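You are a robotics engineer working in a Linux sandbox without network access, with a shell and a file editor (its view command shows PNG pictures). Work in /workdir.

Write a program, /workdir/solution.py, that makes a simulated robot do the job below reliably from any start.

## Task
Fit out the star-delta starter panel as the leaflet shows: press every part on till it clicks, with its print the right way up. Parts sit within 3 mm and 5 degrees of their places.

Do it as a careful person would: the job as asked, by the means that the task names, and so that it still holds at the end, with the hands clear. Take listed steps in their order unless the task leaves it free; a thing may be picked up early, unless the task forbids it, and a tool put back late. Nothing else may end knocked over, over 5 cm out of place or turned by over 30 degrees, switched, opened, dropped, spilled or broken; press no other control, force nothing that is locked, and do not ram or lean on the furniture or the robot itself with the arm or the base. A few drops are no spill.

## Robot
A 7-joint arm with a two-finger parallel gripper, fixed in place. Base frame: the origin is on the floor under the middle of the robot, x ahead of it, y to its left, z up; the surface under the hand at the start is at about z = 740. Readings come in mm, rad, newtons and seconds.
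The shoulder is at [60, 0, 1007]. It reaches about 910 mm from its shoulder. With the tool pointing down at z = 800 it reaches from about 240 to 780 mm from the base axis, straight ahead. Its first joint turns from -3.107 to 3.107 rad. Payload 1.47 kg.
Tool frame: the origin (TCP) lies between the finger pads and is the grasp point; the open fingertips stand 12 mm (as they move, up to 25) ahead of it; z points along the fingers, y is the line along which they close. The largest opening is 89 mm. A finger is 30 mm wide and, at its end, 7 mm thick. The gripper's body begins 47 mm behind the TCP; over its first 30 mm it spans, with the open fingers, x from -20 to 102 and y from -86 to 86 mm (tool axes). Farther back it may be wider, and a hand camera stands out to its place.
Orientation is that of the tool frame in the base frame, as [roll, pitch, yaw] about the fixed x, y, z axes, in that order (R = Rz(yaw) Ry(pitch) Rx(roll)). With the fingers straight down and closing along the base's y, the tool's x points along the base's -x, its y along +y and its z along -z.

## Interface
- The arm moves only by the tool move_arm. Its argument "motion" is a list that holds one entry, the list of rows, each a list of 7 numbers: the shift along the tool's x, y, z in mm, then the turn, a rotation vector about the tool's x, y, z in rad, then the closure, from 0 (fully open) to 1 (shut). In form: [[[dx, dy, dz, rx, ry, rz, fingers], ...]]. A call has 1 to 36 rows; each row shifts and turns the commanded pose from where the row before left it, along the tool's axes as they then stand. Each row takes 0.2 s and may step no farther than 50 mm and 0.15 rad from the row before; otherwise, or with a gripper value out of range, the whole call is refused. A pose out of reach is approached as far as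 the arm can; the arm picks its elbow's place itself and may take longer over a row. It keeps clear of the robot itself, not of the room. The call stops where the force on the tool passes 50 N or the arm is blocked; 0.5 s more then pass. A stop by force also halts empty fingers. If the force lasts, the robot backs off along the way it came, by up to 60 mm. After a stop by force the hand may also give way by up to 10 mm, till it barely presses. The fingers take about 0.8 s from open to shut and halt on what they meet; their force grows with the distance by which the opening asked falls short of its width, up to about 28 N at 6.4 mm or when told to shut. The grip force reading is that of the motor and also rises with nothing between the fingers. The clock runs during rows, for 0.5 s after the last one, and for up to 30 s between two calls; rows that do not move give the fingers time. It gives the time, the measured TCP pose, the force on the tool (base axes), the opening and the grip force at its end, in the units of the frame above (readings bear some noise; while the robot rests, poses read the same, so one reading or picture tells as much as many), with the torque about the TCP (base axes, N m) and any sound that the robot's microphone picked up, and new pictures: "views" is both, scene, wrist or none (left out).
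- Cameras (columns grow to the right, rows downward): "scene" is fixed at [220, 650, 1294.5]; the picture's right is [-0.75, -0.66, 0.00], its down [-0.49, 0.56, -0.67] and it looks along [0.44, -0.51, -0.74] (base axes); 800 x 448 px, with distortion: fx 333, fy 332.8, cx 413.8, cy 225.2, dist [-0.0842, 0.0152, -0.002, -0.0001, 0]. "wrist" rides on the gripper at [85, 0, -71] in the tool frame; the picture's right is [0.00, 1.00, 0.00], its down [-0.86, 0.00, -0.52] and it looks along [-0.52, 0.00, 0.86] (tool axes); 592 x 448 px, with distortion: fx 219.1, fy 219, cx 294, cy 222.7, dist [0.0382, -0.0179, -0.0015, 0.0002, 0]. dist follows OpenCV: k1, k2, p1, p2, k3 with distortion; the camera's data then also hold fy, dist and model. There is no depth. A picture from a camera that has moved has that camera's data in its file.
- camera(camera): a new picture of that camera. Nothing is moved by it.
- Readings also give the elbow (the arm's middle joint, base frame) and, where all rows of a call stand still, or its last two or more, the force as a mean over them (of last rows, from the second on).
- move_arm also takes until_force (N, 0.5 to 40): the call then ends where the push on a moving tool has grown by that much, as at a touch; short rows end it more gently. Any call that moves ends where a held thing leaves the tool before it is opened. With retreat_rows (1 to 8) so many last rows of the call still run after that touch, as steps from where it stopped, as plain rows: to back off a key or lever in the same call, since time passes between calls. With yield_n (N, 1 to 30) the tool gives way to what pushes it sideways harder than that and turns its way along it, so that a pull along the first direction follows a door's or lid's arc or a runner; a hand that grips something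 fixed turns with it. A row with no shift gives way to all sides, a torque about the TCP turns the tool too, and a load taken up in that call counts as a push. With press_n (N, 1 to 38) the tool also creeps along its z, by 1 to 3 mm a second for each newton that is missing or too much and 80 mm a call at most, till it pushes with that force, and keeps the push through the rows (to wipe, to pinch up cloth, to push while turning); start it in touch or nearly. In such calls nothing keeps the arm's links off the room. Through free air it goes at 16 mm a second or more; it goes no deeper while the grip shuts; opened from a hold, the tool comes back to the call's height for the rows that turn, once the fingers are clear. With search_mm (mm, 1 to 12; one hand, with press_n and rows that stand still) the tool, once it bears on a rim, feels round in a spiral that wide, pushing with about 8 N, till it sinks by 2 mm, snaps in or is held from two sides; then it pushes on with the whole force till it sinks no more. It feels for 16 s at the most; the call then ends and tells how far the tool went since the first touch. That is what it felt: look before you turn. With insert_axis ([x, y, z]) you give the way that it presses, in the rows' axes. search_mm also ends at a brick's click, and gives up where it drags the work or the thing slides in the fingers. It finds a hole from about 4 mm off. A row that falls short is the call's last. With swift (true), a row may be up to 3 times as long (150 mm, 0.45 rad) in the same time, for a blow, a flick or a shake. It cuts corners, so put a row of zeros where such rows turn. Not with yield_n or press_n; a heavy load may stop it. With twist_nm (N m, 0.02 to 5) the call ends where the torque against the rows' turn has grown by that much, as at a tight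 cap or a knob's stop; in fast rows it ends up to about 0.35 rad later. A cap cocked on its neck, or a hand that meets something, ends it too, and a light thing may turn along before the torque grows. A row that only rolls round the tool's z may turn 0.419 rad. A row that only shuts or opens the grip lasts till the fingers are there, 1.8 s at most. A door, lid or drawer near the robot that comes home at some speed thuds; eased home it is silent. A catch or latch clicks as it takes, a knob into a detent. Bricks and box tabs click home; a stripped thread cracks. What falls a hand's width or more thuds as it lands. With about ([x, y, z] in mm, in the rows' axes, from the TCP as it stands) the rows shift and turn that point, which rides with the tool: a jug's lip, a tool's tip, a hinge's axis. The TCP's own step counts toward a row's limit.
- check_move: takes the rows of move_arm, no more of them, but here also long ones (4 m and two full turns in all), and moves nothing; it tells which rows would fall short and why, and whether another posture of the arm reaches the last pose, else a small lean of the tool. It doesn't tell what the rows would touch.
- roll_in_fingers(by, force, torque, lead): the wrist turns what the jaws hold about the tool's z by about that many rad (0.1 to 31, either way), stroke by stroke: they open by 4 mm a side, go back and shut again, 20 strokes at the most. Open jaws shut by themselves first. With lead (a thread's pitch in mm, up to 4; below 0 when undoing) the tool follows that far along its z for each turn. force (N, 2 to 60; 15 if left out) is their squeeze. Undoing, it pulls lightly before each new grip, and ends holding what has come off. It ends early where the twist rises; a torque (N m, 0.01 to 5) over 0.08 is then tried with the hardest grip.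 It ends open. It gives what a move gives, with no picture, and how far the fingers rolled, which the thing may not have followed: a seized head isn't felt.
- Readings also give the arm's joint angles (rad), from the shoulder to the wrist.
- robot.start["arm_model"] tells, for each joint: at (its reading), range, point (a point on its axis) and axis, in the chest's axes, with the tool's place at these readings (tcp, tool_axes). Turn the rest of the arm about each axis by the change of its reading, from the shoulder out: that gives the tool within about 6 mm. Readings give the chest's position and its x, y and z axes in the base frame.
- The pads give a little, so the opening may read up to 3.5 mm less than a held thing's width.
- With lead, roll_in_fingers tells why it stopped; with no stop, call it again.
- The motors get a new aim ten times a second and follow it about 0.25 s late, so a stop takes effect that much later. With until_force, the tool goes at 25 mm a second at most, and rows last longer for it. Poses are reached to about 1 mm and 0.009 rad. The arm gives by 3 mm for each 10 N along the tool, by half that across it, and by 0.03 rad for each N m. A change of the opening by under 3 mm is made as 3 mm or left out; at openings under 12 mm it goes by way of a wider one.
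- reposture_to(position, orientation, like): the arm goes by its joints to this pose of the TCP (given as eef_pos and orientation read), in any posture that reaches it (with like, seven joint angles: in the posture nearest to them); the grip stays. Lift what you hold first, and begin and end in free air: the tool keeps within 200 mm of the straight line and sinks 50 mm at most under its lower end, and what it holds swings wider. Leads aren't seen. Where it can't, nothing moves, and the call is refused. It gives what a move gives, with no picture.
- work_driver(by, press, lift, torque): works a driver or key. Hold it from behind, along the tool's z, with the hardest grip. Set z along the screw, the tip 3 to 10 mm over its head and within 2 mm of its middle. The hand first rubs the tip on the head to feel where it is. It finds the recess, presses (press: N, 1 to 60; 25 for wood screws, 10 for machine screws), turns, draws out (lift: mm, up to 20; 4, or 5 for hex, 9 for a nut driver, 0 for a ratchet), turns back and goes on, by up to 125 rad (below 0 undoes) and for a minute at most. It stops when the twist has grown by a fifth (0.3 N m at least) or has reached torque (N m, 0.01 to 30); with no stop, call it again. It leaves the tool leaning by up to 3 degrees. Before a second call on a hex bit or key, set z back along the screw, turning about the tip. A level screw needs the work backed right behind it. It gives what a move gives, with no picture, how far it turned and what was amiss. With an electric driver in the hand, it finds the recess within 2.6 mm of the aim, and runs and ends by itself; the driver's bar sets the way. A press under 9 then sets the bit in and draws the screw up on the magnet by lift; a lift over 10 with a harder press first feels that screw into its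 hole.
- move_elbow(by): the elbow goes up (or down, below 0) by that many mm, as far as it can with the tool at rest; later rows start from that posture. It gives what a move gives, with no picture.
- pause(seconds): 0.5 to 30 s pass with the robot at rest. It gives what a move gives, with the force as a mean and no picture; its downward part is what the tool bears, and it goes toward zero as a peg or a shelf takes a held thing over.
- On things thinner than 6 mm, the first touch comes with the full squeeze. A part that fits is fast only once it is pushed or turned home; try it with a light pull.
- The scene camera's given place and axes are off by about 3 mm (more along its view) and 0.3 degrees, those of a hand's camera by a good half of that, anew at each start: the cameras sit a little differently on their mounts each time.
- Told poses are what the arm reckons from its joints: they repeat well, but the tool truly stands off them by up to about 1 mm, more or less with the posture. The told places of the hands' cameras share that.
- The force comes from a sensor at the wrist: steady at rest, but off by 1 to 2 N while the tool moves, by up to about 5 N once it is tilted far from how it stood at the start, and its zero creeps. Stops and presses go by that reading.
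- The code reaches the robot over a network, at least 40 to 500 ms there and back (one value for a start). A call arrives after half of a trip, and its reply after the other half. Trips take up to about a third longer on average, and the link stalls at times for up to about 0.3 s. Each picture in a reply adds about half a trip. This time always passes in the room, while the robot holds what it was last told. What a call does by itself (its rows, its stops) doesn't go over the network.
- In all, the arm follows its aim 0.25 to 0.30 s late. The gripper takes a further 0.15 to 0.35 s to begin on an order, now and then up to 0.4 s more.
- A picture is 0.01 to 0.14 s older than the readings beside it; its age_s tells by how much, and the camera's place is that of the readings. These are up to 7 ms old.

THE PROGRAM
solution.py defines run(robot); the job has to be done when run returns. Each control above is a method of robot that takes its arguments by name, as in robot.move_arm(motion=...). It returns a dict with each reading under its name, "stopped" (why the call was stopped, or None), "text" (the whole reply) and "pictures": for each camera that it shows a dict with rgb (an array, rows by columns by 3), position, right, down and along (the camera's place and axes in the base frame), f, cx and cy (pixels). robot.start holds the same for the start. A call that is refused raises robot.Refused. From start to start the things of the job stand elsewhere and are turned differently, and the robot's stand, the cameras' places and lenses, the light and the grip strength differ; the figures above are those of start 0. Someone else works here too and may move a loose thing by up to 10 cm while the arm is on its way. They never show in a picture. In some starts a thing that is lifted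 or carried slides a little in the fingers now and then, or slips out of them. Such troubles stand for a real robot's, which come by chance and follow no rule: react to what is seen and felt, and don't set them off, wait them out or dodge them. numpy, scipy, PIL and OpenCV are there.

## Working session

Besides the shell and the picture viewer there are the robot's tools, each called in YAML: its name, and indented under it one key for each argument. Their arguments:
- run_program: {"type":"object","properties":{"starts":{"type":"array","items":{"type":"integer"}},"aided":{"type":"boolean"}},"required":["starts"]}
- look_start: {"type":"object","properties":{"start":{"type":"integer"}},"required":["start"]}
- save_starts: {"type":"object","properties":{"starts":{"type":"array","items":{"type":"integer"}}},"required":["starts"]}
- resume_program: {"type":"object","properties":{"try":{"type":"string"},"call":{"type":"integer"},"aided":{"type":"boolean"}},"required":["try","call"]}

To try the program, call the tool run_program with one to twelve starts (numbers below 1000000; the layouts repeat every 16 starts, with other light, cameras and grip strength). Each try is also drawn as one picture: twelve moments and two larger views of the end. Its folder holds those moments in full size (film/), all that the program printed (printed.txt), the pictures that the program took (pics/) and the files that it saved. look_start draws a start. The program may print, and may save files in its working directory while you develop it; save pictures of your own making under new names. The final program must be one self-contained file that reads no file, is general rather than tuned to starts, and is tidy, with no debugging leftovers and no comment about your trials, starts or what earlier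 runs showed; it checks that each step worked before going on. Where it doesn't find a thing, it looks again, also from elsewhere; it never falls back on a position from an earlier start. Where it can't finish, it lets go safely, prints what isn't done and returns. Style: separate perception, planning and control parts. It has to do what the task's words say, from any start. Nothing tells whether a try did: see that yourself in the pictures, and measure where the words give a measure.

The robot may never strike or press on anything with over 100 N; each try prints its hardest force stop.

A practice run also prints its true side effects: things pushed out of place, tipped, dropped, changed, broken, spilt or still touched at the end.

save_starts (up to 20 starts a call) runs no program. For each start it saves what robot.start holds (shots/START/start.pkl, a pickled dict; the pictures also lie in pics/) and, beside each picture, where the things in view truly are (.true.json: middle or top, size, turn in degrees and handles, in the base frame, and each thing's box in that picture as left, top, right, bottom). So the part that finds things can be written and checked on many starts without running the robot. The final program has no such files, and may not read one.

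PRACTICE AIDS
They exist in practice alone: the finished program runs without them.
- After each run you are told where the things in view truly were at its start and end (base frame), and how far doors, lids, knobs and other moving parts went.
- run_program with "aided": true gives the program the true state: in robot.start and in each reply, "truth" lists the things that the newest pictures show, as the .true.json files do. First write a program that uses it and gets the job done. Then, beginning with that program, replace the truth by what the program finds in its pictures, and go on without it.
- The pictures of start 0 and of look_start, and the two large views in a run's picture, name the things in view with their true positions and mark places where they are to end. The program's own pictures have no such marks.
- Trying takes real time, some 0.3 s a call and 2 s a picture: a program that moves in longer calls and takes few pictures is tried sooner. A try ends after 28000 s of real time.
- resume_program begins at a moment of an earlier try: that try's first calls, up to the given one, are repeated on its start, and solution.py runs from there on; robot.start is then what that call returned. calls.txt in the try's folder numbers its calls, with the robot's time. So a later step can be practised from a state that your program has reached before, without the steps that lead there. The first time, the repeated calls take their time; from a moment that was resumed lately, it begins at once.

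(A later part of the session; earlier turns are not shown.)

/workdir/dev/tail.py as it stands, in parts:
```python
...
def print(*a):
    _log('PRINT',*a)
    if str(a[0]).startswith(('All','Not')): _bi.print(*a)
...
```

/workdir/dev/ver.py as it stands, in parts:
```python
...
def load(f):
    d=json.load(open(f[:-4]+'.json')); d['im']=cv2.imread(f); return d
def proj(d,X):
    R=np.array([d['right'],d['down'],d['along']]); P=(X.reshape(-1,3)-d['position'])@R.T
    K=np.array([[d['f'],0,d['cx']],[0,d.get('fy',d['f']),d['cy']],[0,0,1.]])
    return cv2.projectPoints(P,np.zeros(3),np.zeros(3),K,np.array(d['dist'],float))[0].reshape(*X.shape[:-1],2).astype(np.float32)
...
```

View /workdir/v/ver.png

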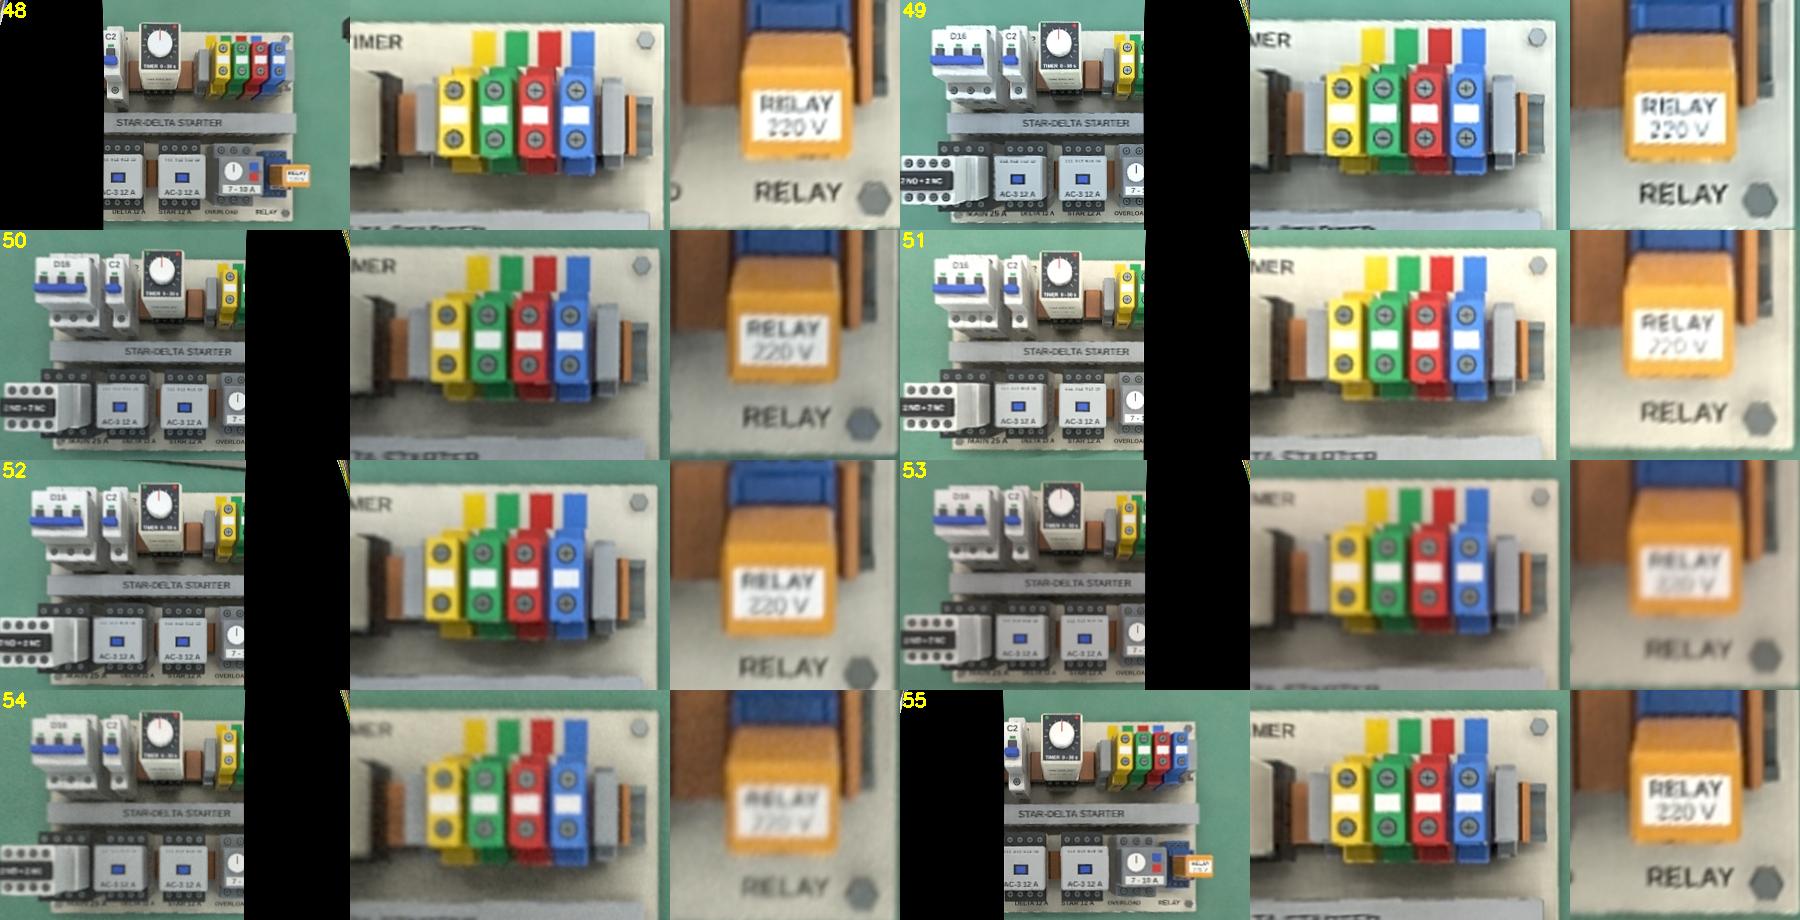

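run_program:
  starts: [56,57,58,59,60,61,62,63]

```text
start 56: the program ran to its end; ended at 1467 s after 603 calls; force stops 0; side effects: none; picture: runs/017_start56/film.png
truly, at the start (base frame, mm): end stop middle [647.0, 123.0, 746.0], turned -96.0 degrees; terminal block middle [300.0, -305.0, 748.0], turned -179.0 degrees; terminal block middle [308.0, -208.0, 748.0], turned -91.0 degrees; terminal block middle [327.0, 165.0, 748.0], turned 84.0 degrees; terminal block middle [378.0, -470.0, 748.0], turned -6.0 degrees; end stop middle [325.0, -551.0, 746.0], turned -83.0 degrees; timer base middle [462.0, 243.0, 754.0], turned -136.0 degrees; control breaker middle [450.0, 180.0, 778.0], turned -87.0 degrees; three-pole breaker middle [439.0, 344.0, 767.0], turned 164.0 degrees; relay base middle [628.0, -174.0, 754.0], turned 3.0 degrees; overload relay middle [750.0, -453.0, 762.0], turned 51.0 degrees; small contactor middle [486.0, -412.0, 762.0], turned 117.0 degrees; small contactor middle [692.0, 246.0, 762.0], turned 138.0 degrees; main contactor middle [461.0, 103.0, 767.0], turned -34.0 degrees; auxiliary block middle [320.0, 43.0, 756.0], turned 170.0 degrees; plug-in timer middle [623.0, 11.0, 760.0], turned 20.0 degrees
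truly, at the end (base frame, mm): end stop middle [527.0, -188.0, 769.0], turned 90.0 degrees; terminal block middle [527.0, -206.0, 775.0], turned -90.0 degrees; terminal block middle [527.0, -226.0, 775.0], turned 90.0 degrees; terminal block middle [527.0, -246.0, 775.0], turned 90.0 degrees; terminal block middle [527.0, -266.0, 775.0], turned 90.0 degrees; end stop middle [527.0, -284.0, 769.0], turned -90.0 degrees; timer base middle [527.0, -138.0, 762.0], turned -90.0 degrees; control breaker middle [527.0, -89.0, 786.0], turned -90.0 degrees; three-pole breaker middle [527.0, -37.0, 786.0], turned -90.0 degrees; relay base middle [403.0, -280.0, 762.0], turned -90.0 degrees; overload relay middle [403.0, -221.0, 782.0], turned -90.0 degrees; small contactor middle [403.0, -160.0, 788.0], turned -90.0 degrees; small contactor middle [403.0, -99.0, 788.0], turned -90.0 degrees; main contactor middle [403.0, -33.0, 791.0], turned -90.0 degrees; auxiliary block middle [403.0, -33.0, 844.0], turned -90.0 degrees; plug-in timer middle [527.0, -138.0, 802.0], turned -90.0 degrees
All parts are mounted.

start 57: the program ran to its end; ended at 1591 s after 682 calls; force stops 0; side effects: none; picture: runs/017_start57/film.png
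truly, at the start (base frame, mm): end stop middle [590.0, 260.0, 746.0], turned 12.0 degrees; terminal block middle [329.0, -306.0, 748.0], turned -108.0 degrees; terminal block middle [396.0, -507.0, 748.0], turned 171.0 degrees; terminal block middle [362.0, 161.0, 748.0], turned -133.0 degrees; terminal block middle [537.0, -390.0, 748.0], turned 8.0 degrees; end stop middle [287.0, -193.0, 746.0], turned 42.0 degrees; timer base middle [550.0, 418.0, 754.0], turned 20.0 degrees; control breaker middle [458.0, 251.0, 778.0], turned -81.0 degrees; three-pole breaker middle [571.0, 130.0, 767.0], turned 1.0 degrees; relay base middle [722.0, -492.0, 754.0], turned 80.0 degrees; overload relay middle [536.0, -530.0, 762.0], turned 107.0 degrees; small contactor middle [430.0, -392.0, 762.0], turned 99.0 degrees; small contactor middle [690.0, 241.0, 762.0], turned -92.0 degrees; main contactor middle [397.0, 332.0, 767.0], turned 178.0 degrees; auxiliary block middle [282.0, 95.0, 756.0], turned 106.0 degrees; plug-in timer middle [471.0, 146.0, 760.0], turned 135.0 degrees
truly, at the end (base frame, mm): end stop middle [527.0, -138.0, 769.0], turned 90.0 degrees; terminal block middle [527.0, -156.0, 775.0], turned 90.0 degrees; terminal block middle [527.0, -176.0, 775.0], turned 90.0 degrees; terminal block middle [527.0, -196.0, 775.0], turned 90.0 degrees; terminal block middle [527.0, -216.0, 775.0], turned 90.0 degrees; end stop middle [527.0, -234.0, 769.0], turned 90.0 degrees; timer base middle [527.0, -88.0, 762.0], turned -90.0 degrees; control breaker middle [527.0, -39.0, 786.0], turned -90.0 degrees; three-pole breaker middle [527.0, 13.0, 786.0], turned -90.0 degrees; relay base middle [403.0, -230.0, 762.0], turned -90.0 degrees; overload relay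 middle [403.0, -171.0, 782.0], turned -90.0 degrees; small contactor middle [403.0, -49.0, 788.0], turned -90.0 degrees; small contactor middle [403.0, -110.0, 788.0], turned -90.0 degrees; main contactor middle [403.0, 17.0, 791.0], turned -90.0 degrees; auxiliary block middle [403.0, 17.0, 844.0], turned -90.0 degrees; plug-in timer middle [527.0, -88.0, 802.0], turned -90.0 degrees
A step is given up: the green terminal block slipped out.
A step is given up: the star contactor slipped out.
A step is given up: the fingers missed the overload relay.
All parts are mounted.

start 58: the program ran to its end; ended at 1244 s after 575 calls; force stops 0; side effects: none; picture: runs/017_start58/film.png
truly, at the start (base frame, mm): end stop middle [217.0, 551.0, 746.0], turned 71.0 degrees; terminal block middle [875.0, 1.0, 748.0], turned 32.0 degrees; terminal block middle [789.0, -101.0, 748.0], turned -45.0 degrees; terminal block middle [453.0, 625.0, 748.0], turned 171.0 degrees; terminal block middle [732.0, 14.0, 748.0], turned 24.0 degrees; end stop middle [656.0, 127.0, 746.0], turned -149.0 degrees; timer base middle [129.0, 524.0, 754.0], turned 31.0 degrees; control breaker middle [190.0, 424.0, 778.0], turned -35.0 degrees; three-pole breaker middle [387.0, 507.0, 767.0], turned -76.0 degrees; relay base middle [360.0, 132.0, 754.0], turned -156.0 degrees; overload relay middle [733.0, 206.0, 762.0], turned -3.0 degrees; small contactor middle [546.0, 35.0, 762.0], turned -147.0 degrees; small contactor middle [73.0, 608.0, 762.0], turned 29.0 degrees; main contactor middle [291.0, 429.0, 783.0], turned -32.0 degrees; auxiliary block middle [251.0, 249.0, 756.0], turned 166.0 degrees; plug-in timer middle [70.0, 440.0, 760.0], turned 24.0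 degrees
truly, at the end (base frame, mm): terminal block middle [554.0, 262.0, 775.0], turned 135.0 degrees; terminal block middle [568.0, 248.0, 775.0], turned -45.0 degrees; terminal block middle [582.0, 234.0, 775.0], turned 135.0 degrees; terminal block middle [596.0, 220.0, 775.0], turned 135.0 degrees; end stop middle [541.0, 275.0, 769.0], turned 135.0 degrees; timer base middle [506.0, 311.0, 762.0], turned -45.0 degrees; control breaker middle [471.0, 345.0, 786.0], turned -45.0 degrees; three-pole breaker middle [434.0, 382.0, 786.0], turned -45.0 degrees; relay base middle [518.0, 122.0, 762.0], turned -45.0 degrees; overload relay middle [476.0, 164.0, 782.0], turned -45.0 degrees; small contactor middle [390.0, 251.0, 788.0], turned -45.0 degrees; small contactor middle [433.0, 208.0, 788.0], turned -45.0 degrees; main contactor middle [343.0, 297.0, 791.0], turned -45.0 degrees; auxiliary block middle [343.0, 297.0, 844.0], turned -45.0 degrees; plug-in timer middle [505.0, 310.0, 802.0], turned -45.0 degrees; plug-in relay middle [518.0, 122.0, 790.0], turned -45.0 degrees
All parts are mounted.

start 59: the program ran to its end; ended at 1372 s after 570 calls; force stops 0; side effects: none; picture: runs/017_start59/film.png
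truly, at the start (base frame, mm): end stop middle [249.0, 411.0, 746.0], turned 152.0 degrees; terminal block middle [627.0, -124.0, 748.0], turned 26.0 degrees; terminal block middle [637.0, 106.0, 748.0], turned -71.0 degrees; terminal block middle [197.0, 321.0, 748.0], turned 30.0 degrees; terminal block middle [518.0, -16.0, 748.0], turned -162.0 degrees; end stop middle [549.0, 71.0, 746.0], turned -129.0 degrees; timer base middle [52.0, 597.0, 754.0], turned -124.0 degrees; control breaker middle [159.0, 538.0, 778.0], turned -73.0 degrees; three-pole breaker middle [185.0, 646.0, 767.0], turned -131.0 degrees; relay base middle [426.0, 46.0, 754.0], turned 21.0 degrees; overload relay middle [792.0, -47.0, 762.0], turned 60.0 degrees; small contactor middle [764.0, 134.0, 762.0], turned -55.0 degrees; small contactor middle [114.0, 417.0, 762.0], turned 121.0 degrees; main contactor middle [315.0, 497.0, 767.0], turned 55.0 degrees; auxiliary block middle [272.0, 241.0, 756.0], turned 66.0 degrees; plug-in timer middle [404.0, 670.0, 760.0], turned 9.0 degrees
truly, at the end (base frame, mm): end stop middle [573.0, 243.0, 769.0], turned 135.0 degrees; terminal block middle [518.0, 298.0, 775.0], turned 135.0 degrees; terminal block middle [532.0, 284.0, 775.0], turned -45.0 degrees; terminal block middle [547.0, 270.0, 775.0], turned 135.0 degrees; terminal block middle [561.0, 255.0, 775.0], turned 135.0 degrees; end stop middle [506.0, 311.0, 769.0], turned 135.0 degrees; timer base middle [470.0, 346.0, 762.0], turned -45.0 degrees; control breaker middle [436.0, 381.0, 786.0], turned -45.0 degrees; three-pole breaker middle [399.0, 417.0, 786.0], turned -45.0 degrees; relay base middle [483.0, 158.0, 762.0], turned -45.0 degrees; overload relay middle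 [441.0, 200.0, 782.0], turned -45.0 degrees; small contactor middle [398.0, 243.0, 788.0], turned -45.0 degrees; small contactor middle [355.0, 286.0, 788.0], turned -45.0 degrees; main contactor middle [308.0, 333.0, 791.0], turned -45.0 degrees; auxiliary block middle [308.0, 333.0, 844.0], turned -45.0 degrees; plug-in timer middle [470.0, 346.0, 802.0], turned -45.0 degrees
A step is given up: the fingers missed the yellow terminal block.
A step is given up: a part is no longer where it was.
A step is given up: something is under the blue terminal block.
All parts are mounted.

start 60: the program ran to its end; ended at 1287 s after 537 calls; force stops 0; side effects: none; picture: runs/017_start60/film.png
truly, at the start (base frame, mm): end stop middle [127.0, 442.0, 746.0], turned -1.0 degrees; terminal block middle [688.0, -23.0, 748.0], turned -78.0 degrees; terminal block middle [363.0, 108.0, 748.0], turned 150.0 degrees; terminal block middle [52.0, 541.0, 748.0], turned -101.0 degrees; terminal block middle [747.0, -64.0, 748.0], turned 77.0 degrees; end stop middle [582.0, 34.0, 746.0], turned 119.0 degrees; timer base middle [291.0, 630.0, 754.0], turned -1.0 degrees; control breaker middle [204.0, 508.0, 778.0], turned -23.0 degrees; three-pole breaker middle [154.0, 678.0, 767.0], turned -55.0 degrees; relay base middle [670.0, -133.0, 754.0], turned 100.0 degrees; overload relay middle [852.0, 68.0, 762.0], turned 13.0 degrees; small contactor middle [755.0, 148.0, 762.0], turned -47.0 degrees; small contactor middle [545.0, 408.0, 780.0], turned -121.0 degrees; main contactor middle [335.0, 438.0, 783.0], turned -61.0 degrees; auxiliary block middle [203.0, 305.0, 756.0], turned -43.0 degrees; plug-in timer middle [258.0, 360.0, 760.0],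 turned -111.0 degrees
truly, at the end (base frame, mm): end stop middle [609.0, 207.0, 769.0], turned 135.0 degrees; terminal block middle [554.0, 262.0, 775.0], turned 135.0 degrees; terminal block middle [568.0, 248.0, 775.0], turned 135.0 degrees; terminal block middle [582.0, 234.0, 775.0], turned 135.0 degrees; terminal block middle [596.0, 220.0, 775.0], turned 135.0 degrees; end stop middle [541.0, 275.0, 769.0], turned 135.0 degrees; timer base middle [506.0, 311.0, 762.0], turned -45.0 degrees; control breaker middle [471.0, 345.0, 786.0], turned -45.0 degrees; three-pole breaker middle [434.0, 382.0, 786.0], turned -45.0 degrees; relay base middle [518.0, 122.0, 762.0], turned -45.0 degrees; overload relay middle [476.0, 164.0, 782.0], turned -45.0 degrees; small contactor middle [433.0, 208.0, 788.0], turned -45.0 degrees; small contactor middle [390.0, 251.0, 788.0], turned -45.0 degrees; main contactor middle [343.0, 297.0, 791.0], turned -45.0 degrees; auxiliary block middle [343.0, 297.0, 844.0], turned -45.0 degrees; plug-in timer middle [506.0, 311.0, 802.0], turned -45.0 degrees
A step is given up: the timer base slipped out.
A step is given up: the relay base slipped out.
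All parts are mounted.

start 61: the program ran to its end; ended at 1350 s after 595 calls; force stops 0; side effects: none; picture: runs/017_start61/film.png
truly, at the start (base frame, mm): end stop middle [461.0, 382.0, 746.0], turned -180.0 degrees; terminal block middle [293.0, -362.0, 748.0], turned -60.0 degrees; terminal block middle [273.0, -239.0, 748.0], turned 151.0 degrees; terminal block middle [382.0, 305.0, 748.0], turned 4.0 degrees; terminal block middle [251.0, -109.0, 748.0], turned 93.0 degrees; end stop middle [574.0, -260.0, 746.0], turned -133.0 degrees; timer base middle [255.0, 527.0, 754.0], turned -68.0 degrees; control breaker middle [315.0, 396.0, 778.0], turned -79.0 degrees; three-pole breaker middle [484.0, 283.0, 767.0], turned 157.0 degrees; relay base middle [604.0, -372.0, 754.0], turned 96.0 degrees; overload relay middle [423.0, -199.0, 762.0], turned -32.0 degrees; small contactor middle [436.0, -391.0, 762.0], turned 171.0 degrees; small contactor middle [663.0, 375.0, 762.0], turned -85.0 degrees; main contactor middle [440.0, 487.0, 767.0], turned 63.0 degrees; auxiliary block middle [308.0, 276.0, 756.0], turned -148.0 degrees; plug-in timer middle [338.0, 525.0, 760.0], turned 92.0 degrees
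truly, at the end (base frame, mm): end stop middle [477.0, -84.0, 769.0], turned 90.0 degrees; terminal block middle [477.0, -6.0, 775.0], turned 90.0 degrees; terminal block middle [477.0, -26.0, 775.0], turned 90.0 degrees; terminal block middle [477.0, -46.0, 775.0], turned 90.0 degrees; terminal block middle [477.0, -66.0, 775.0], turned 90.0 degrees; end stop middle [477.0, 12.0, 769.0], turned -90.0 degrees; timer base middle [477.0, 62.0, 762.0], turned -90.0 degrees; control breaker middle [477.0, 111.0, 786.0], turned -90.0 degrees; three-pole breaker middle [477.0, 163.0, 786.0], turned -90.0 degrees; relay base middle [353.0, -80.0, 762.0], turned -90.0 degrees; overload relay middle [353.0, -21.0, 782.0], turned -90.0 degrees; small contactor middle [353.0, 40.0, 788.0], turned -90.0 degrees; small contactor middle [353.0, 101.0, 788.0], turned -90.0 degrees; main contactor middle [353.0, 167.0, 791.0], turned -90.0 degrees; auxiliary block middle [353.0, 167.0, 844.0], turned -90.0 degrees; plug-in timer middle [477.0, 62.0, 802.0], turned -90.0 degrees
A step is given up: the fingers missed the yellow terminal block.
All parts are mounted.

start 62: the program ran to its end; ended at 1594 s after 668 calls; force stops 0; side effects: none; picture: runs/017_start62/film.png
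truly, at the start (base frame, mm): end stop middle [316.0, 407.0, 746.0], turned 50.0 degrees; terminal block middle [522.0, -49.0, 748.0], turned -109.0 degrees; terminal block middle [745.0, 55.0, 748.0], turned 113.0 degrees; terminal block middle [105.0, 417.0, 748.0], turned -110.0 degrees; terminal block middle [913.0, 166.0, 748.0], turned 45.0 degrees; end stop middle [598.0, -111.0, 746.0], turned -19.0 degrees; timer base middle [362.0, 604.0, 754.0], turned 61.0 degrees; control breaker middle [210.0, 402.0, 778.0], turned -19.0 degrees; three-pole breaker middle [373.0, 474.0, 767.0], turned 27.0 degrees; relay base middle [551.0, 41.0, 754.0], turned 167.0 degrees; overload relay middle [838.0, -42.0, 762.0], turned 137.0 degrees; small contactor middle [671.0, -34.0, 762.0], turned -92.0 degrees; small contactor middle [296.0, 710.0, 762.0], turned 168.0 degrees; main contactor middle [124.0, 555.0, 767.0], turned -74.0 degrees; auxiliary block middle [253.0, 251.0, 756.0], turned 113.0 degrees; plug-in timer middle [28.0, 477.0, 760.0], turned -68.0 degrees
truly, at the end (base frame, mm): end stop middle [541.0, 275.0, 769.0], turned 135.0 degrees; terminal block middle [554.0, 262.0, 775.0], turned 135.0 degrees; terminal block middle [568.0, 248.0, 775.0], turned 135.0 degrees; terminal block middle [582.0, 234.0, 775.0], turned 135.0 degrees; terminal block middle [596.0, 220.0, 775.0], turned 135.0 degrees; end stop middle [609.0, 207.0, 769.0], turned -45.0 degrees; timer base middle [506.0, 311.0, 762.0], turned -45.0 degrees; control breaker middle [471.0, 345.0, 786.0], turned -45.0 degrees; three-pole breaker middle [434.0, 382.0, 786.0], turned -45.0 degrees; relay base middle [518.0, 122.0, 762.0], turned -45.0 degrees; overload relay middle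 [476.0, 164.0, 782.0], turned -45.0 degrees; small contactor middle [390.0, 251.0, 788.0], turned -45.0 degrees; small contactor middle [433.0, 208.0, 788.0], turned -45.0 degrees; main contactor middle [343.0, 297.0, 791.0], turned -45.0 degrees; auxiliary block middle [343.0, 297.0, 844.0], turned -45.0 degrees; plug-in timer middle [506.0, 311.0, 802.0], turned -45.0 degrees
A step is given up: the green terminal block slipped out.
A step is given up: the fingers missed the green terminal block.
A step is given up: a part is no longer where it was.
A step is given up: the three-pole breaker slipped out.
A step is given up: something is under the star contactor.
A step is given up: something is under the star contactor.
A step is given up: the fingers missed the plug-in relay.
A step is given up: the plug-in timer slipped out.
All parts are mounted.

start 63: the program ran to its end; ended at 1607 s after 664 calls; force stops 0; side effects: none; picture: runs/017_start63/film.png
truly, at the start (base frame, mm): end stop middle [293.0, 322.0, 761.0], turned -50.0 degrees; terminal block middle [297.0, -192.0, 748.0], turned -12.0 degrees; terminal block middle [331.0, -96.0, 748.0], turned 35.0 degrees; terminal block middle [294.0, 451.0, 748.0], turned -103.0 degrees; terminal block middle [215.0, -35.0, 748.0], turned 80.0 degrees; end stop middle [687.0, -93.0, 746.0], turned -16.0 degrees; timer base middle [414.0, 445.0, 754.0], turned -103.0 degrees; control breaker middle [388.0, 505.0, 778.0], turned -80.0 degrees; three-pole breaker middle [529.0, 440.0, 767.0], turned -19.0 degrees; relay base middle [699.0, -189.0, 754.0], turned 101.0 degrees; overload relay middle [574.0, -348.0, 762.0], turned -179.0 degrees; small contactor middle [443.0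, -223.0, 762.0], turned 1.0 degrees; small contactor middle [244.0, 613.0, 762.0], turned 1.0 degrees; main contactor middle [415.0, 354.0, 767.0], turned 93.0 degrees; auxiliary block middle [409.0, 641.0, 756.0], turned 29.0 degrees; plug-in timer middle [508.0, 546.0, 760.0], turned -15.0 degrees
truly, at the end (base frame, mm): end stop middle [477.0, 16.0, 769.0], turned 90.0 degrees; terminal block middle [477.0, 94.0, 775.0], turned -90.0 degrees; terminal block middle [477.0, 74.0, 775.0], turned 90.0 degrees; terminal block middle [477.0, 54.0, 775.0], turned 90.0 degrees; terminal block middle [477.0, 34.0, 775.0], turned 90.0 degrees; end stop middle [477.0, 112.0, 769.0], turned 89.0 degrees; timer base middle [477.0, 162.0, 762.0], turned -90.0 degrees; control breaker middle [477.0, 211.0, 786.0], turned -90.0 degrees; three-pole breaker middle [477.0, 263.0, 786.0], turned -90.0 degrees; relay base middle [353.0, 20.0, 762.0], turned -90.0 degrees; overload relay middle [353.0, 79.0, 782.0], turned -90.0 degrees; small contactor middle [353.0, 201.0, 788.0], turned -90.0 degrees; small contactor middle [353.0, 140.0, 788.0], turned -90.0 degrees; main contactor middle [353.0, 267.0, 791.0], turned -90.0 degrees; auxiliary block middle [353.0, 267.0, 844.0], turned -90.0 degrees; plug-in timer middle [477.0, 162.0, 802.0], turned -90.0 degrees
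A step is given up: the yellow terminal block slipped out.
A step is given up: the timer base slipped out.
A step is given up: the plug-in relay slipped out.
All parts are mounted.
```

```bash
cd /workdir; cmp solution.py runs/017_start56/solution.py && cmp solution.py runs/016_start48/solution.py && echo same; python dev/ver.py 017 56:403,-33,-90 57:403,17,-90 58:343,297,-45 59:308,333,-45 60:343,297,-45 61:353,167,-90 62:343,297,-45 63:353,267,-90; for d in runs/016_start* runs/017_start*; do [ -d $d ] && echo $d slips $(grep -c slipped $d/printed.txt) missed $(grep -c missed $d/printed.txt) under $(grep -c under $d/printed.txt) gone $(grep -c "no longer" $d/printed.txt) $(tail -1 $d/printed.txt); done
```

```text
same
runs/016_start48 slips 6 missed 1 under 0 gone 1 All parts are mounted.
runs/016_start49 slips 0 missed 0 under 0 gone 0 All parts are mounted.
runs/016_start50 slips 0 missed 0 under 0 gone 0 All parts are mounted.
runs/016_start51 slips 0 missed 0 under 0 gone 0 All parts are mounted.
runs/016_start52 slips 4 missed 1 under 0 gone 1 All parts are mounted.
runs/016_start53 slips 0 missed 0 under 0 gone 0 All parts are mounted.
runs/016_start54 slips 5 missed 1 under 0 gone 1 All parts are mounted.
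runs/016_start55 slips 0 missed 2 under 0 gone 1 All parts are mounted.
runs/017_start56 slips 0 missed 0 under 0 gone 0 All parts are mounted.
runs/017_start57 slips 2 missed 1 under 0 gone 0 All parts are mounted.
runs/017_start58 slips 0 missed 0 under 0 gone 0 All parts are mounted.
runs/017_start59 slips 0 missed 1 under 1 gone 1 All parts are mounted.
runs/017_start60 slips 2 missed 0 under 0 gone 0 All parts are mounted.
runs/017_start61 slips 0 missed 1 under 0 gone 0 All parts are mounted.
runs/017_start62 slips 3 missed 2 under 2 gone 1 All parts are mounted.
runs/017_start63 slips 3 missed 0 under 0 gone 0 All parts are mounted.
```

View /workdir/v/ver.png

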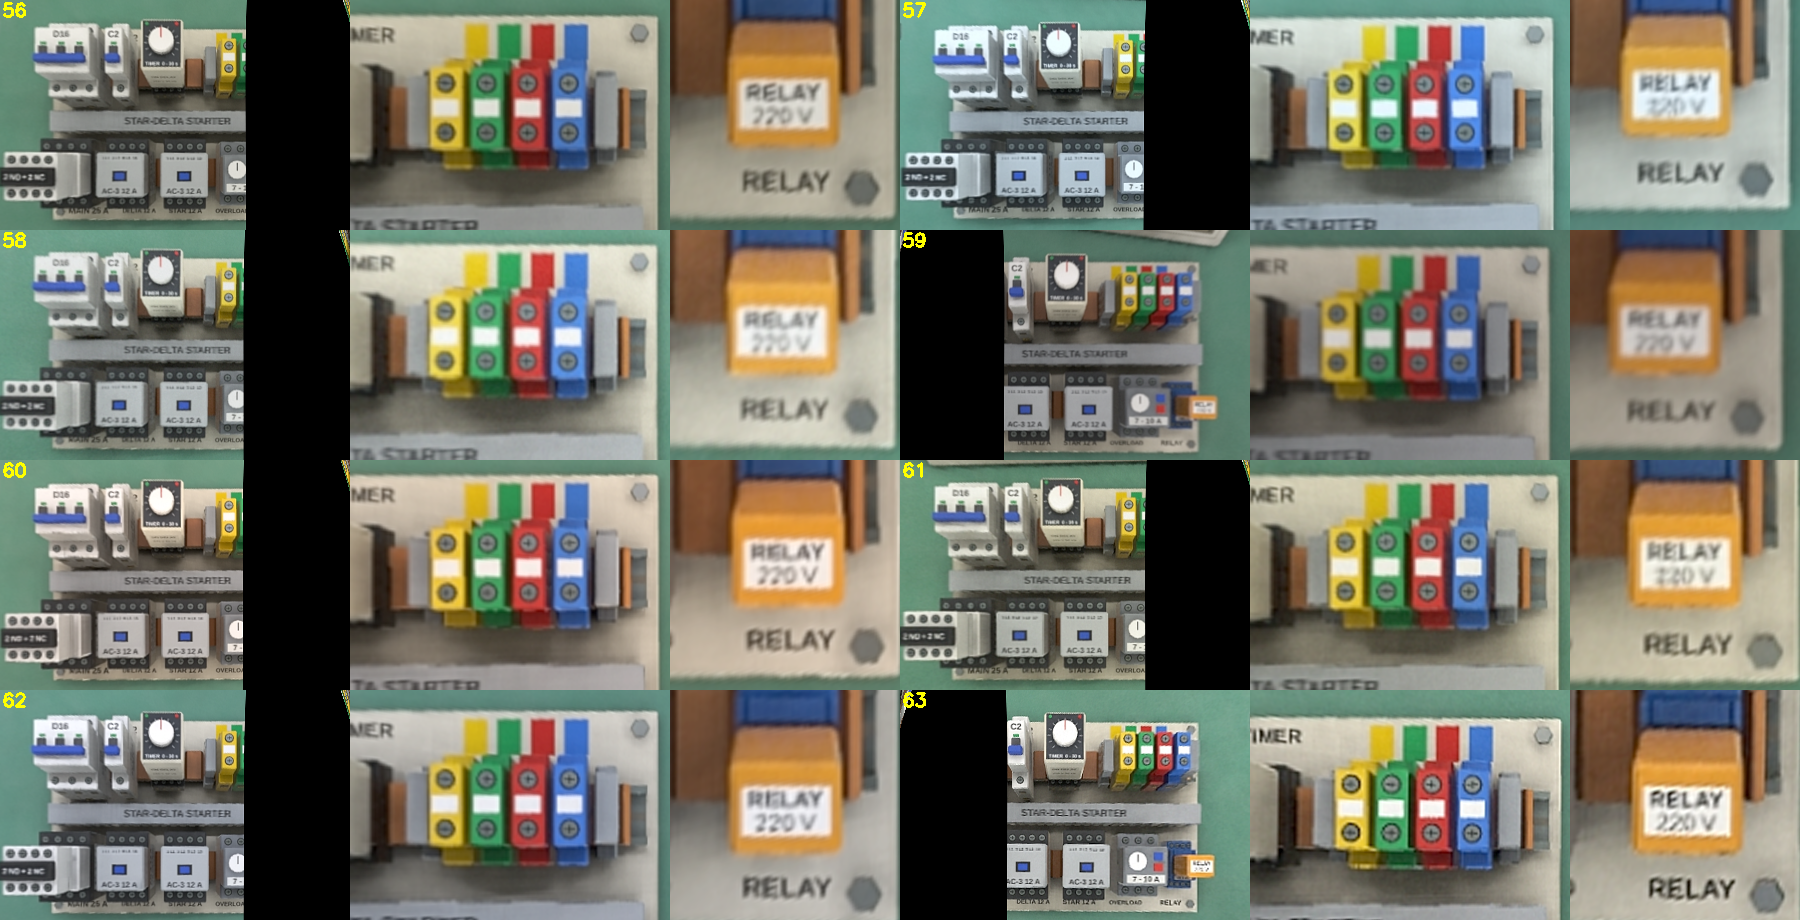

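```bash
cd /workdir && cat > dev/sheet.py <<'E'
"""sheet.py RUNDIR FROM TO [cols] [scale] -> v/sheet.png (wrist pictures by index in the run)"""
import sys,glob,json,cv2,numpy as np
fs=sorted(glob.glob(f'runs/{sys.argv[1]}/pics/*_wrist.png'),key=lambda f:int(f.split('/')[-1].split('_')[0]))
a,b=int(sys.argv[2]),int(sys.argv[3]); n=int(sys.argv[4]) if len(sys.argv)>4 else 8; k=float(sys.argv[5]) if len(sys.argv)>5 else .4
ims=[]
for i,f in list(enumerate(fs))[a:b]:
    d=json.load(open(f[:-4]+'.json')); im=cv2.resize(cv2.imread(f),None,fx=k,fy=k,interpolation=cv2.INTER_AREA)
    cv2.putText(im,'%d #%s %s'%(i,f.split('/')[-1].split('_')[0],np.round(d['position']).astype(int).tolist()),(2,im.shape[0]-5),0,.42,(0,0,255),1); ims.append(im)
ims+=[ims[0]*0]*(-len(ims)%n); cv2.imwrite('v/sheet.png',np.vstack([np.hstack(ims[i:i+n]) for i in range(0,len(ims),n)])); print(len(fs))
E
python dev/sheet.py 017_start59 18 82 8 .4
```

```text
190
```

View /workdir/v/sheet.png

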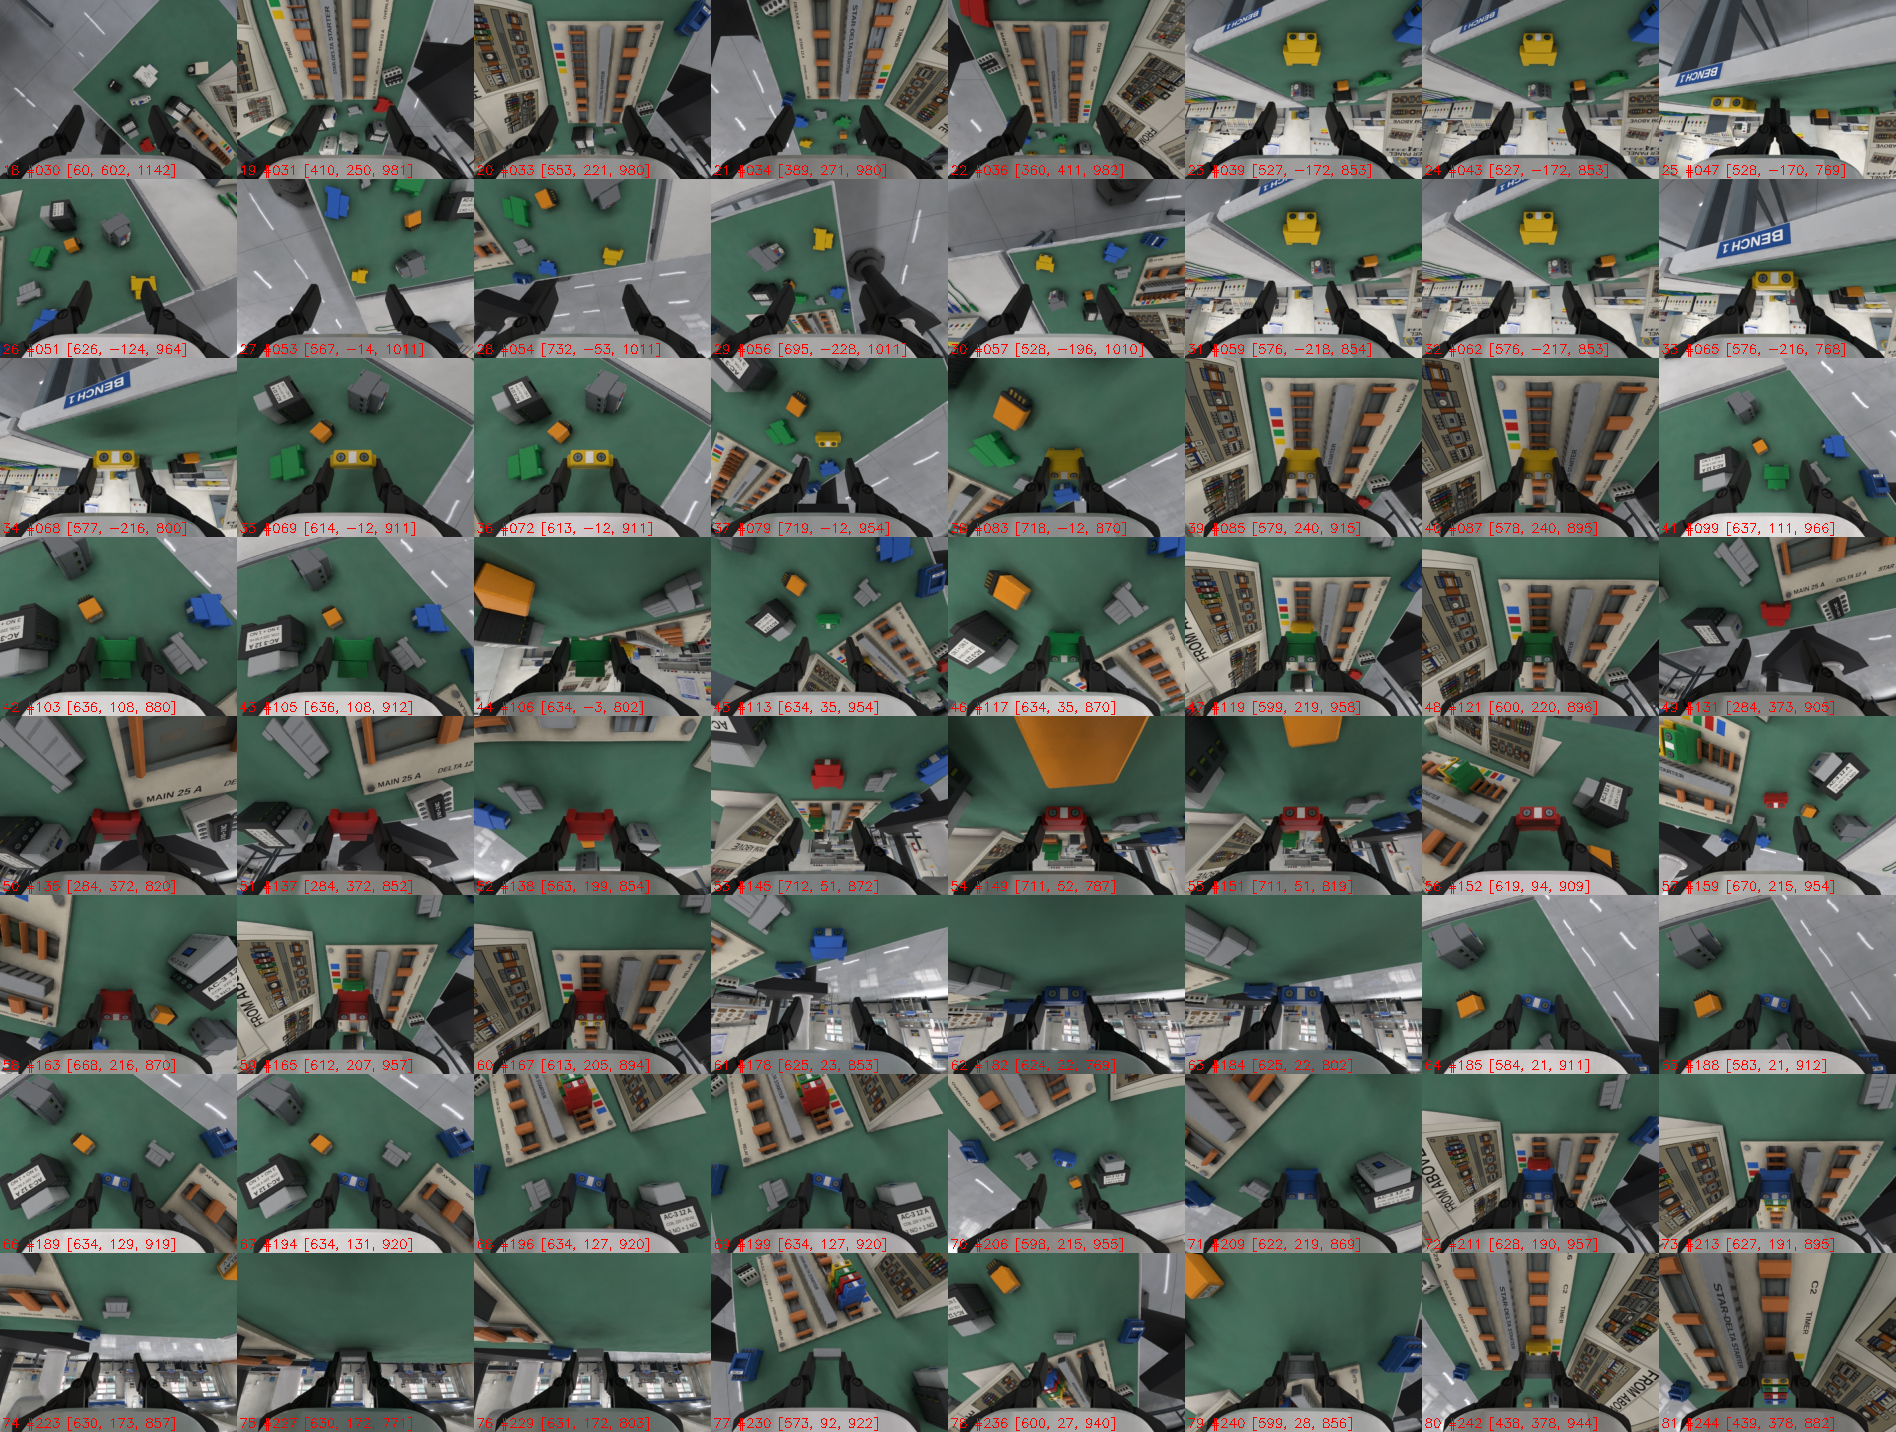

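```bash
cd /workdir && python dev/sheet.py 017_start62 150 214 8 .4
```

```text
231
```

View /workdir/v/sheet.png

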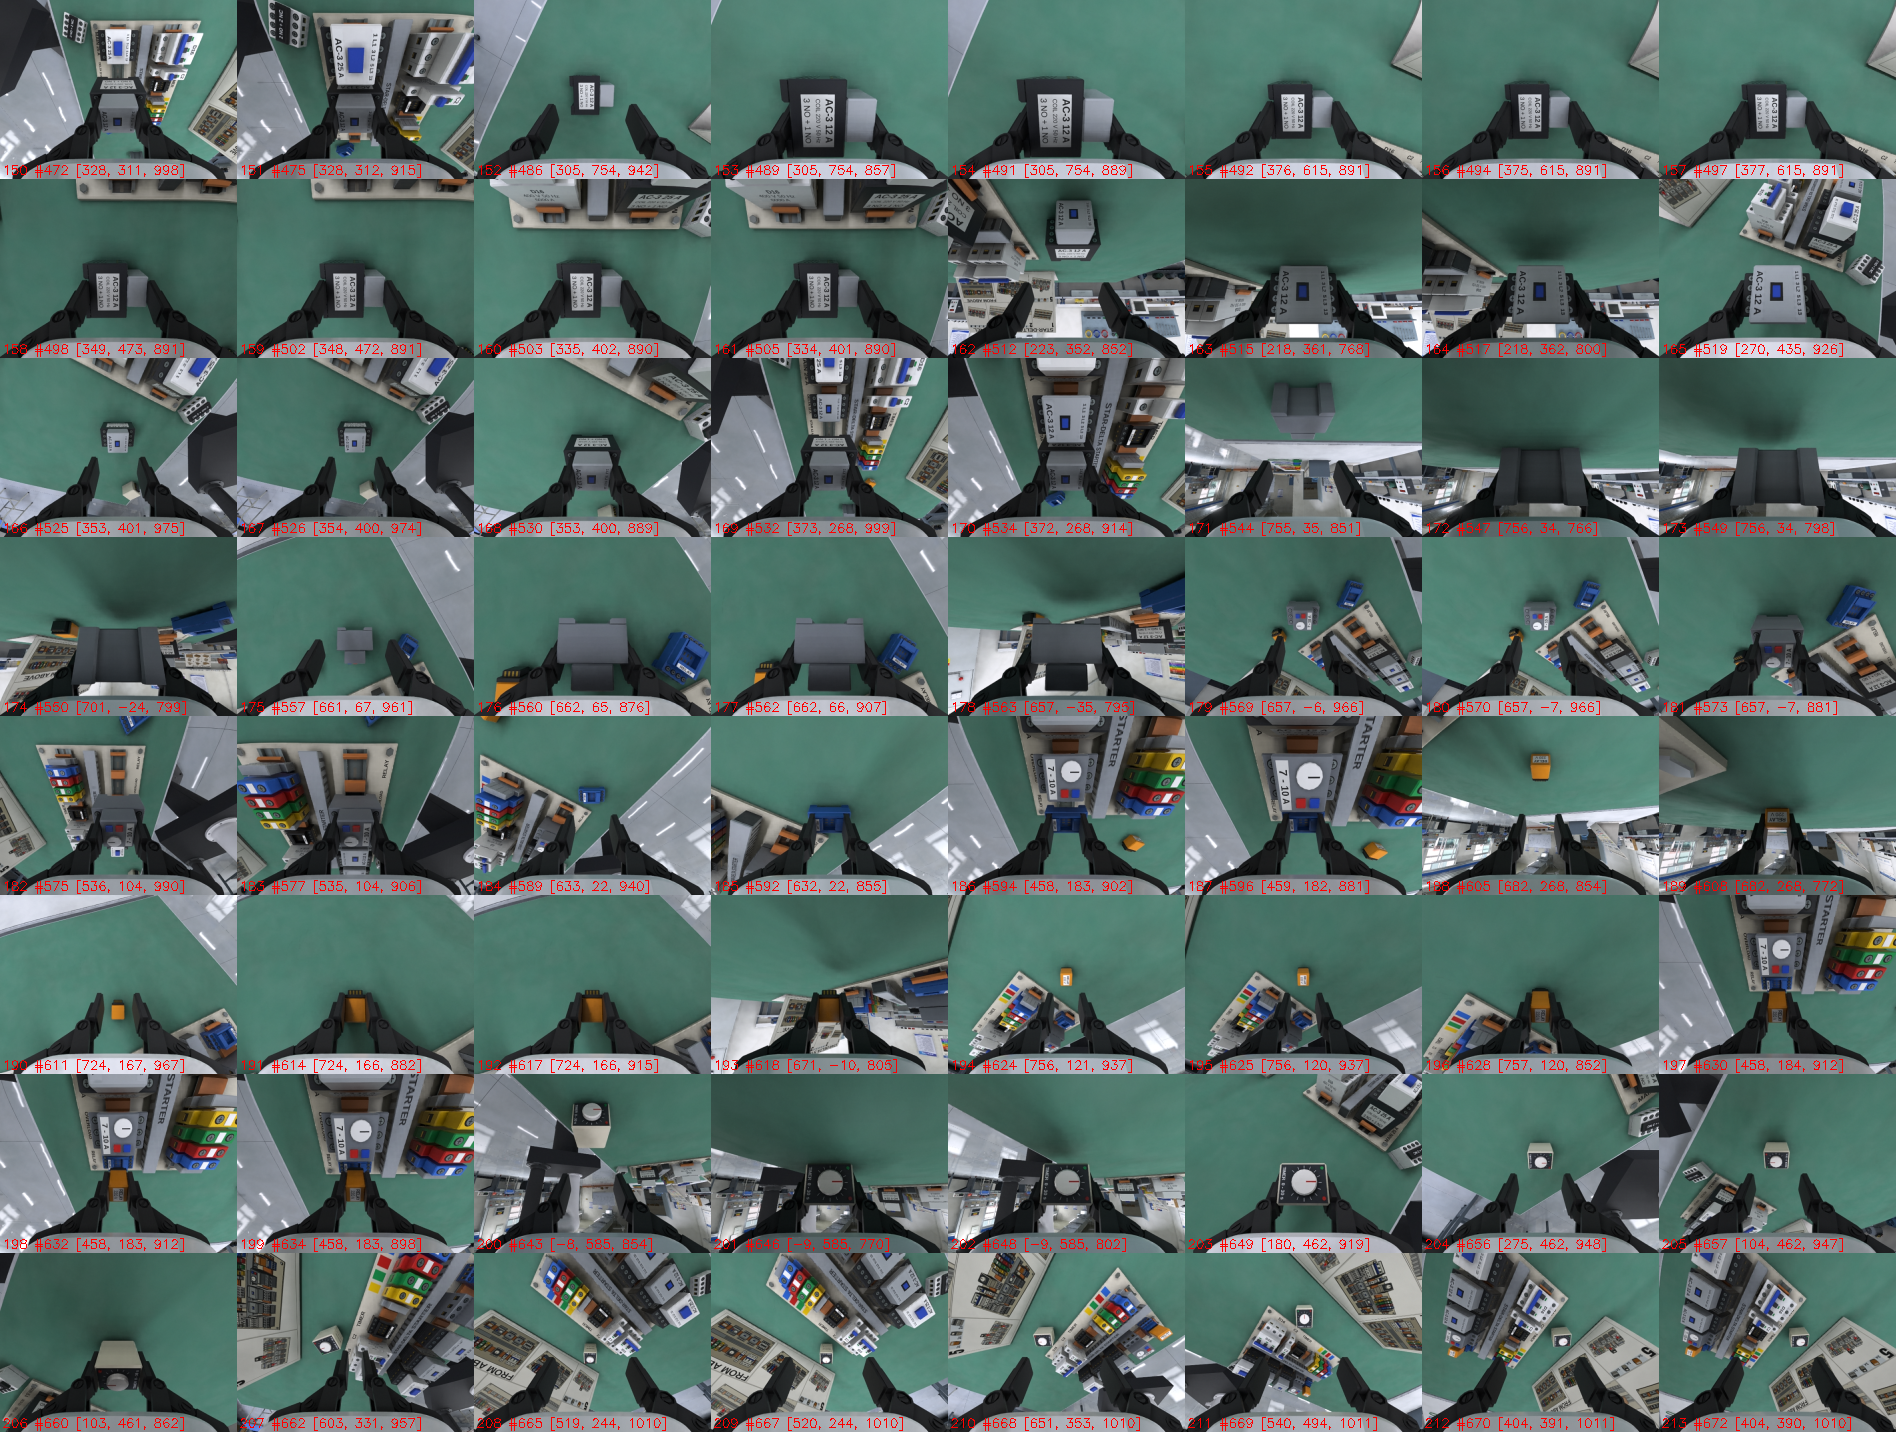

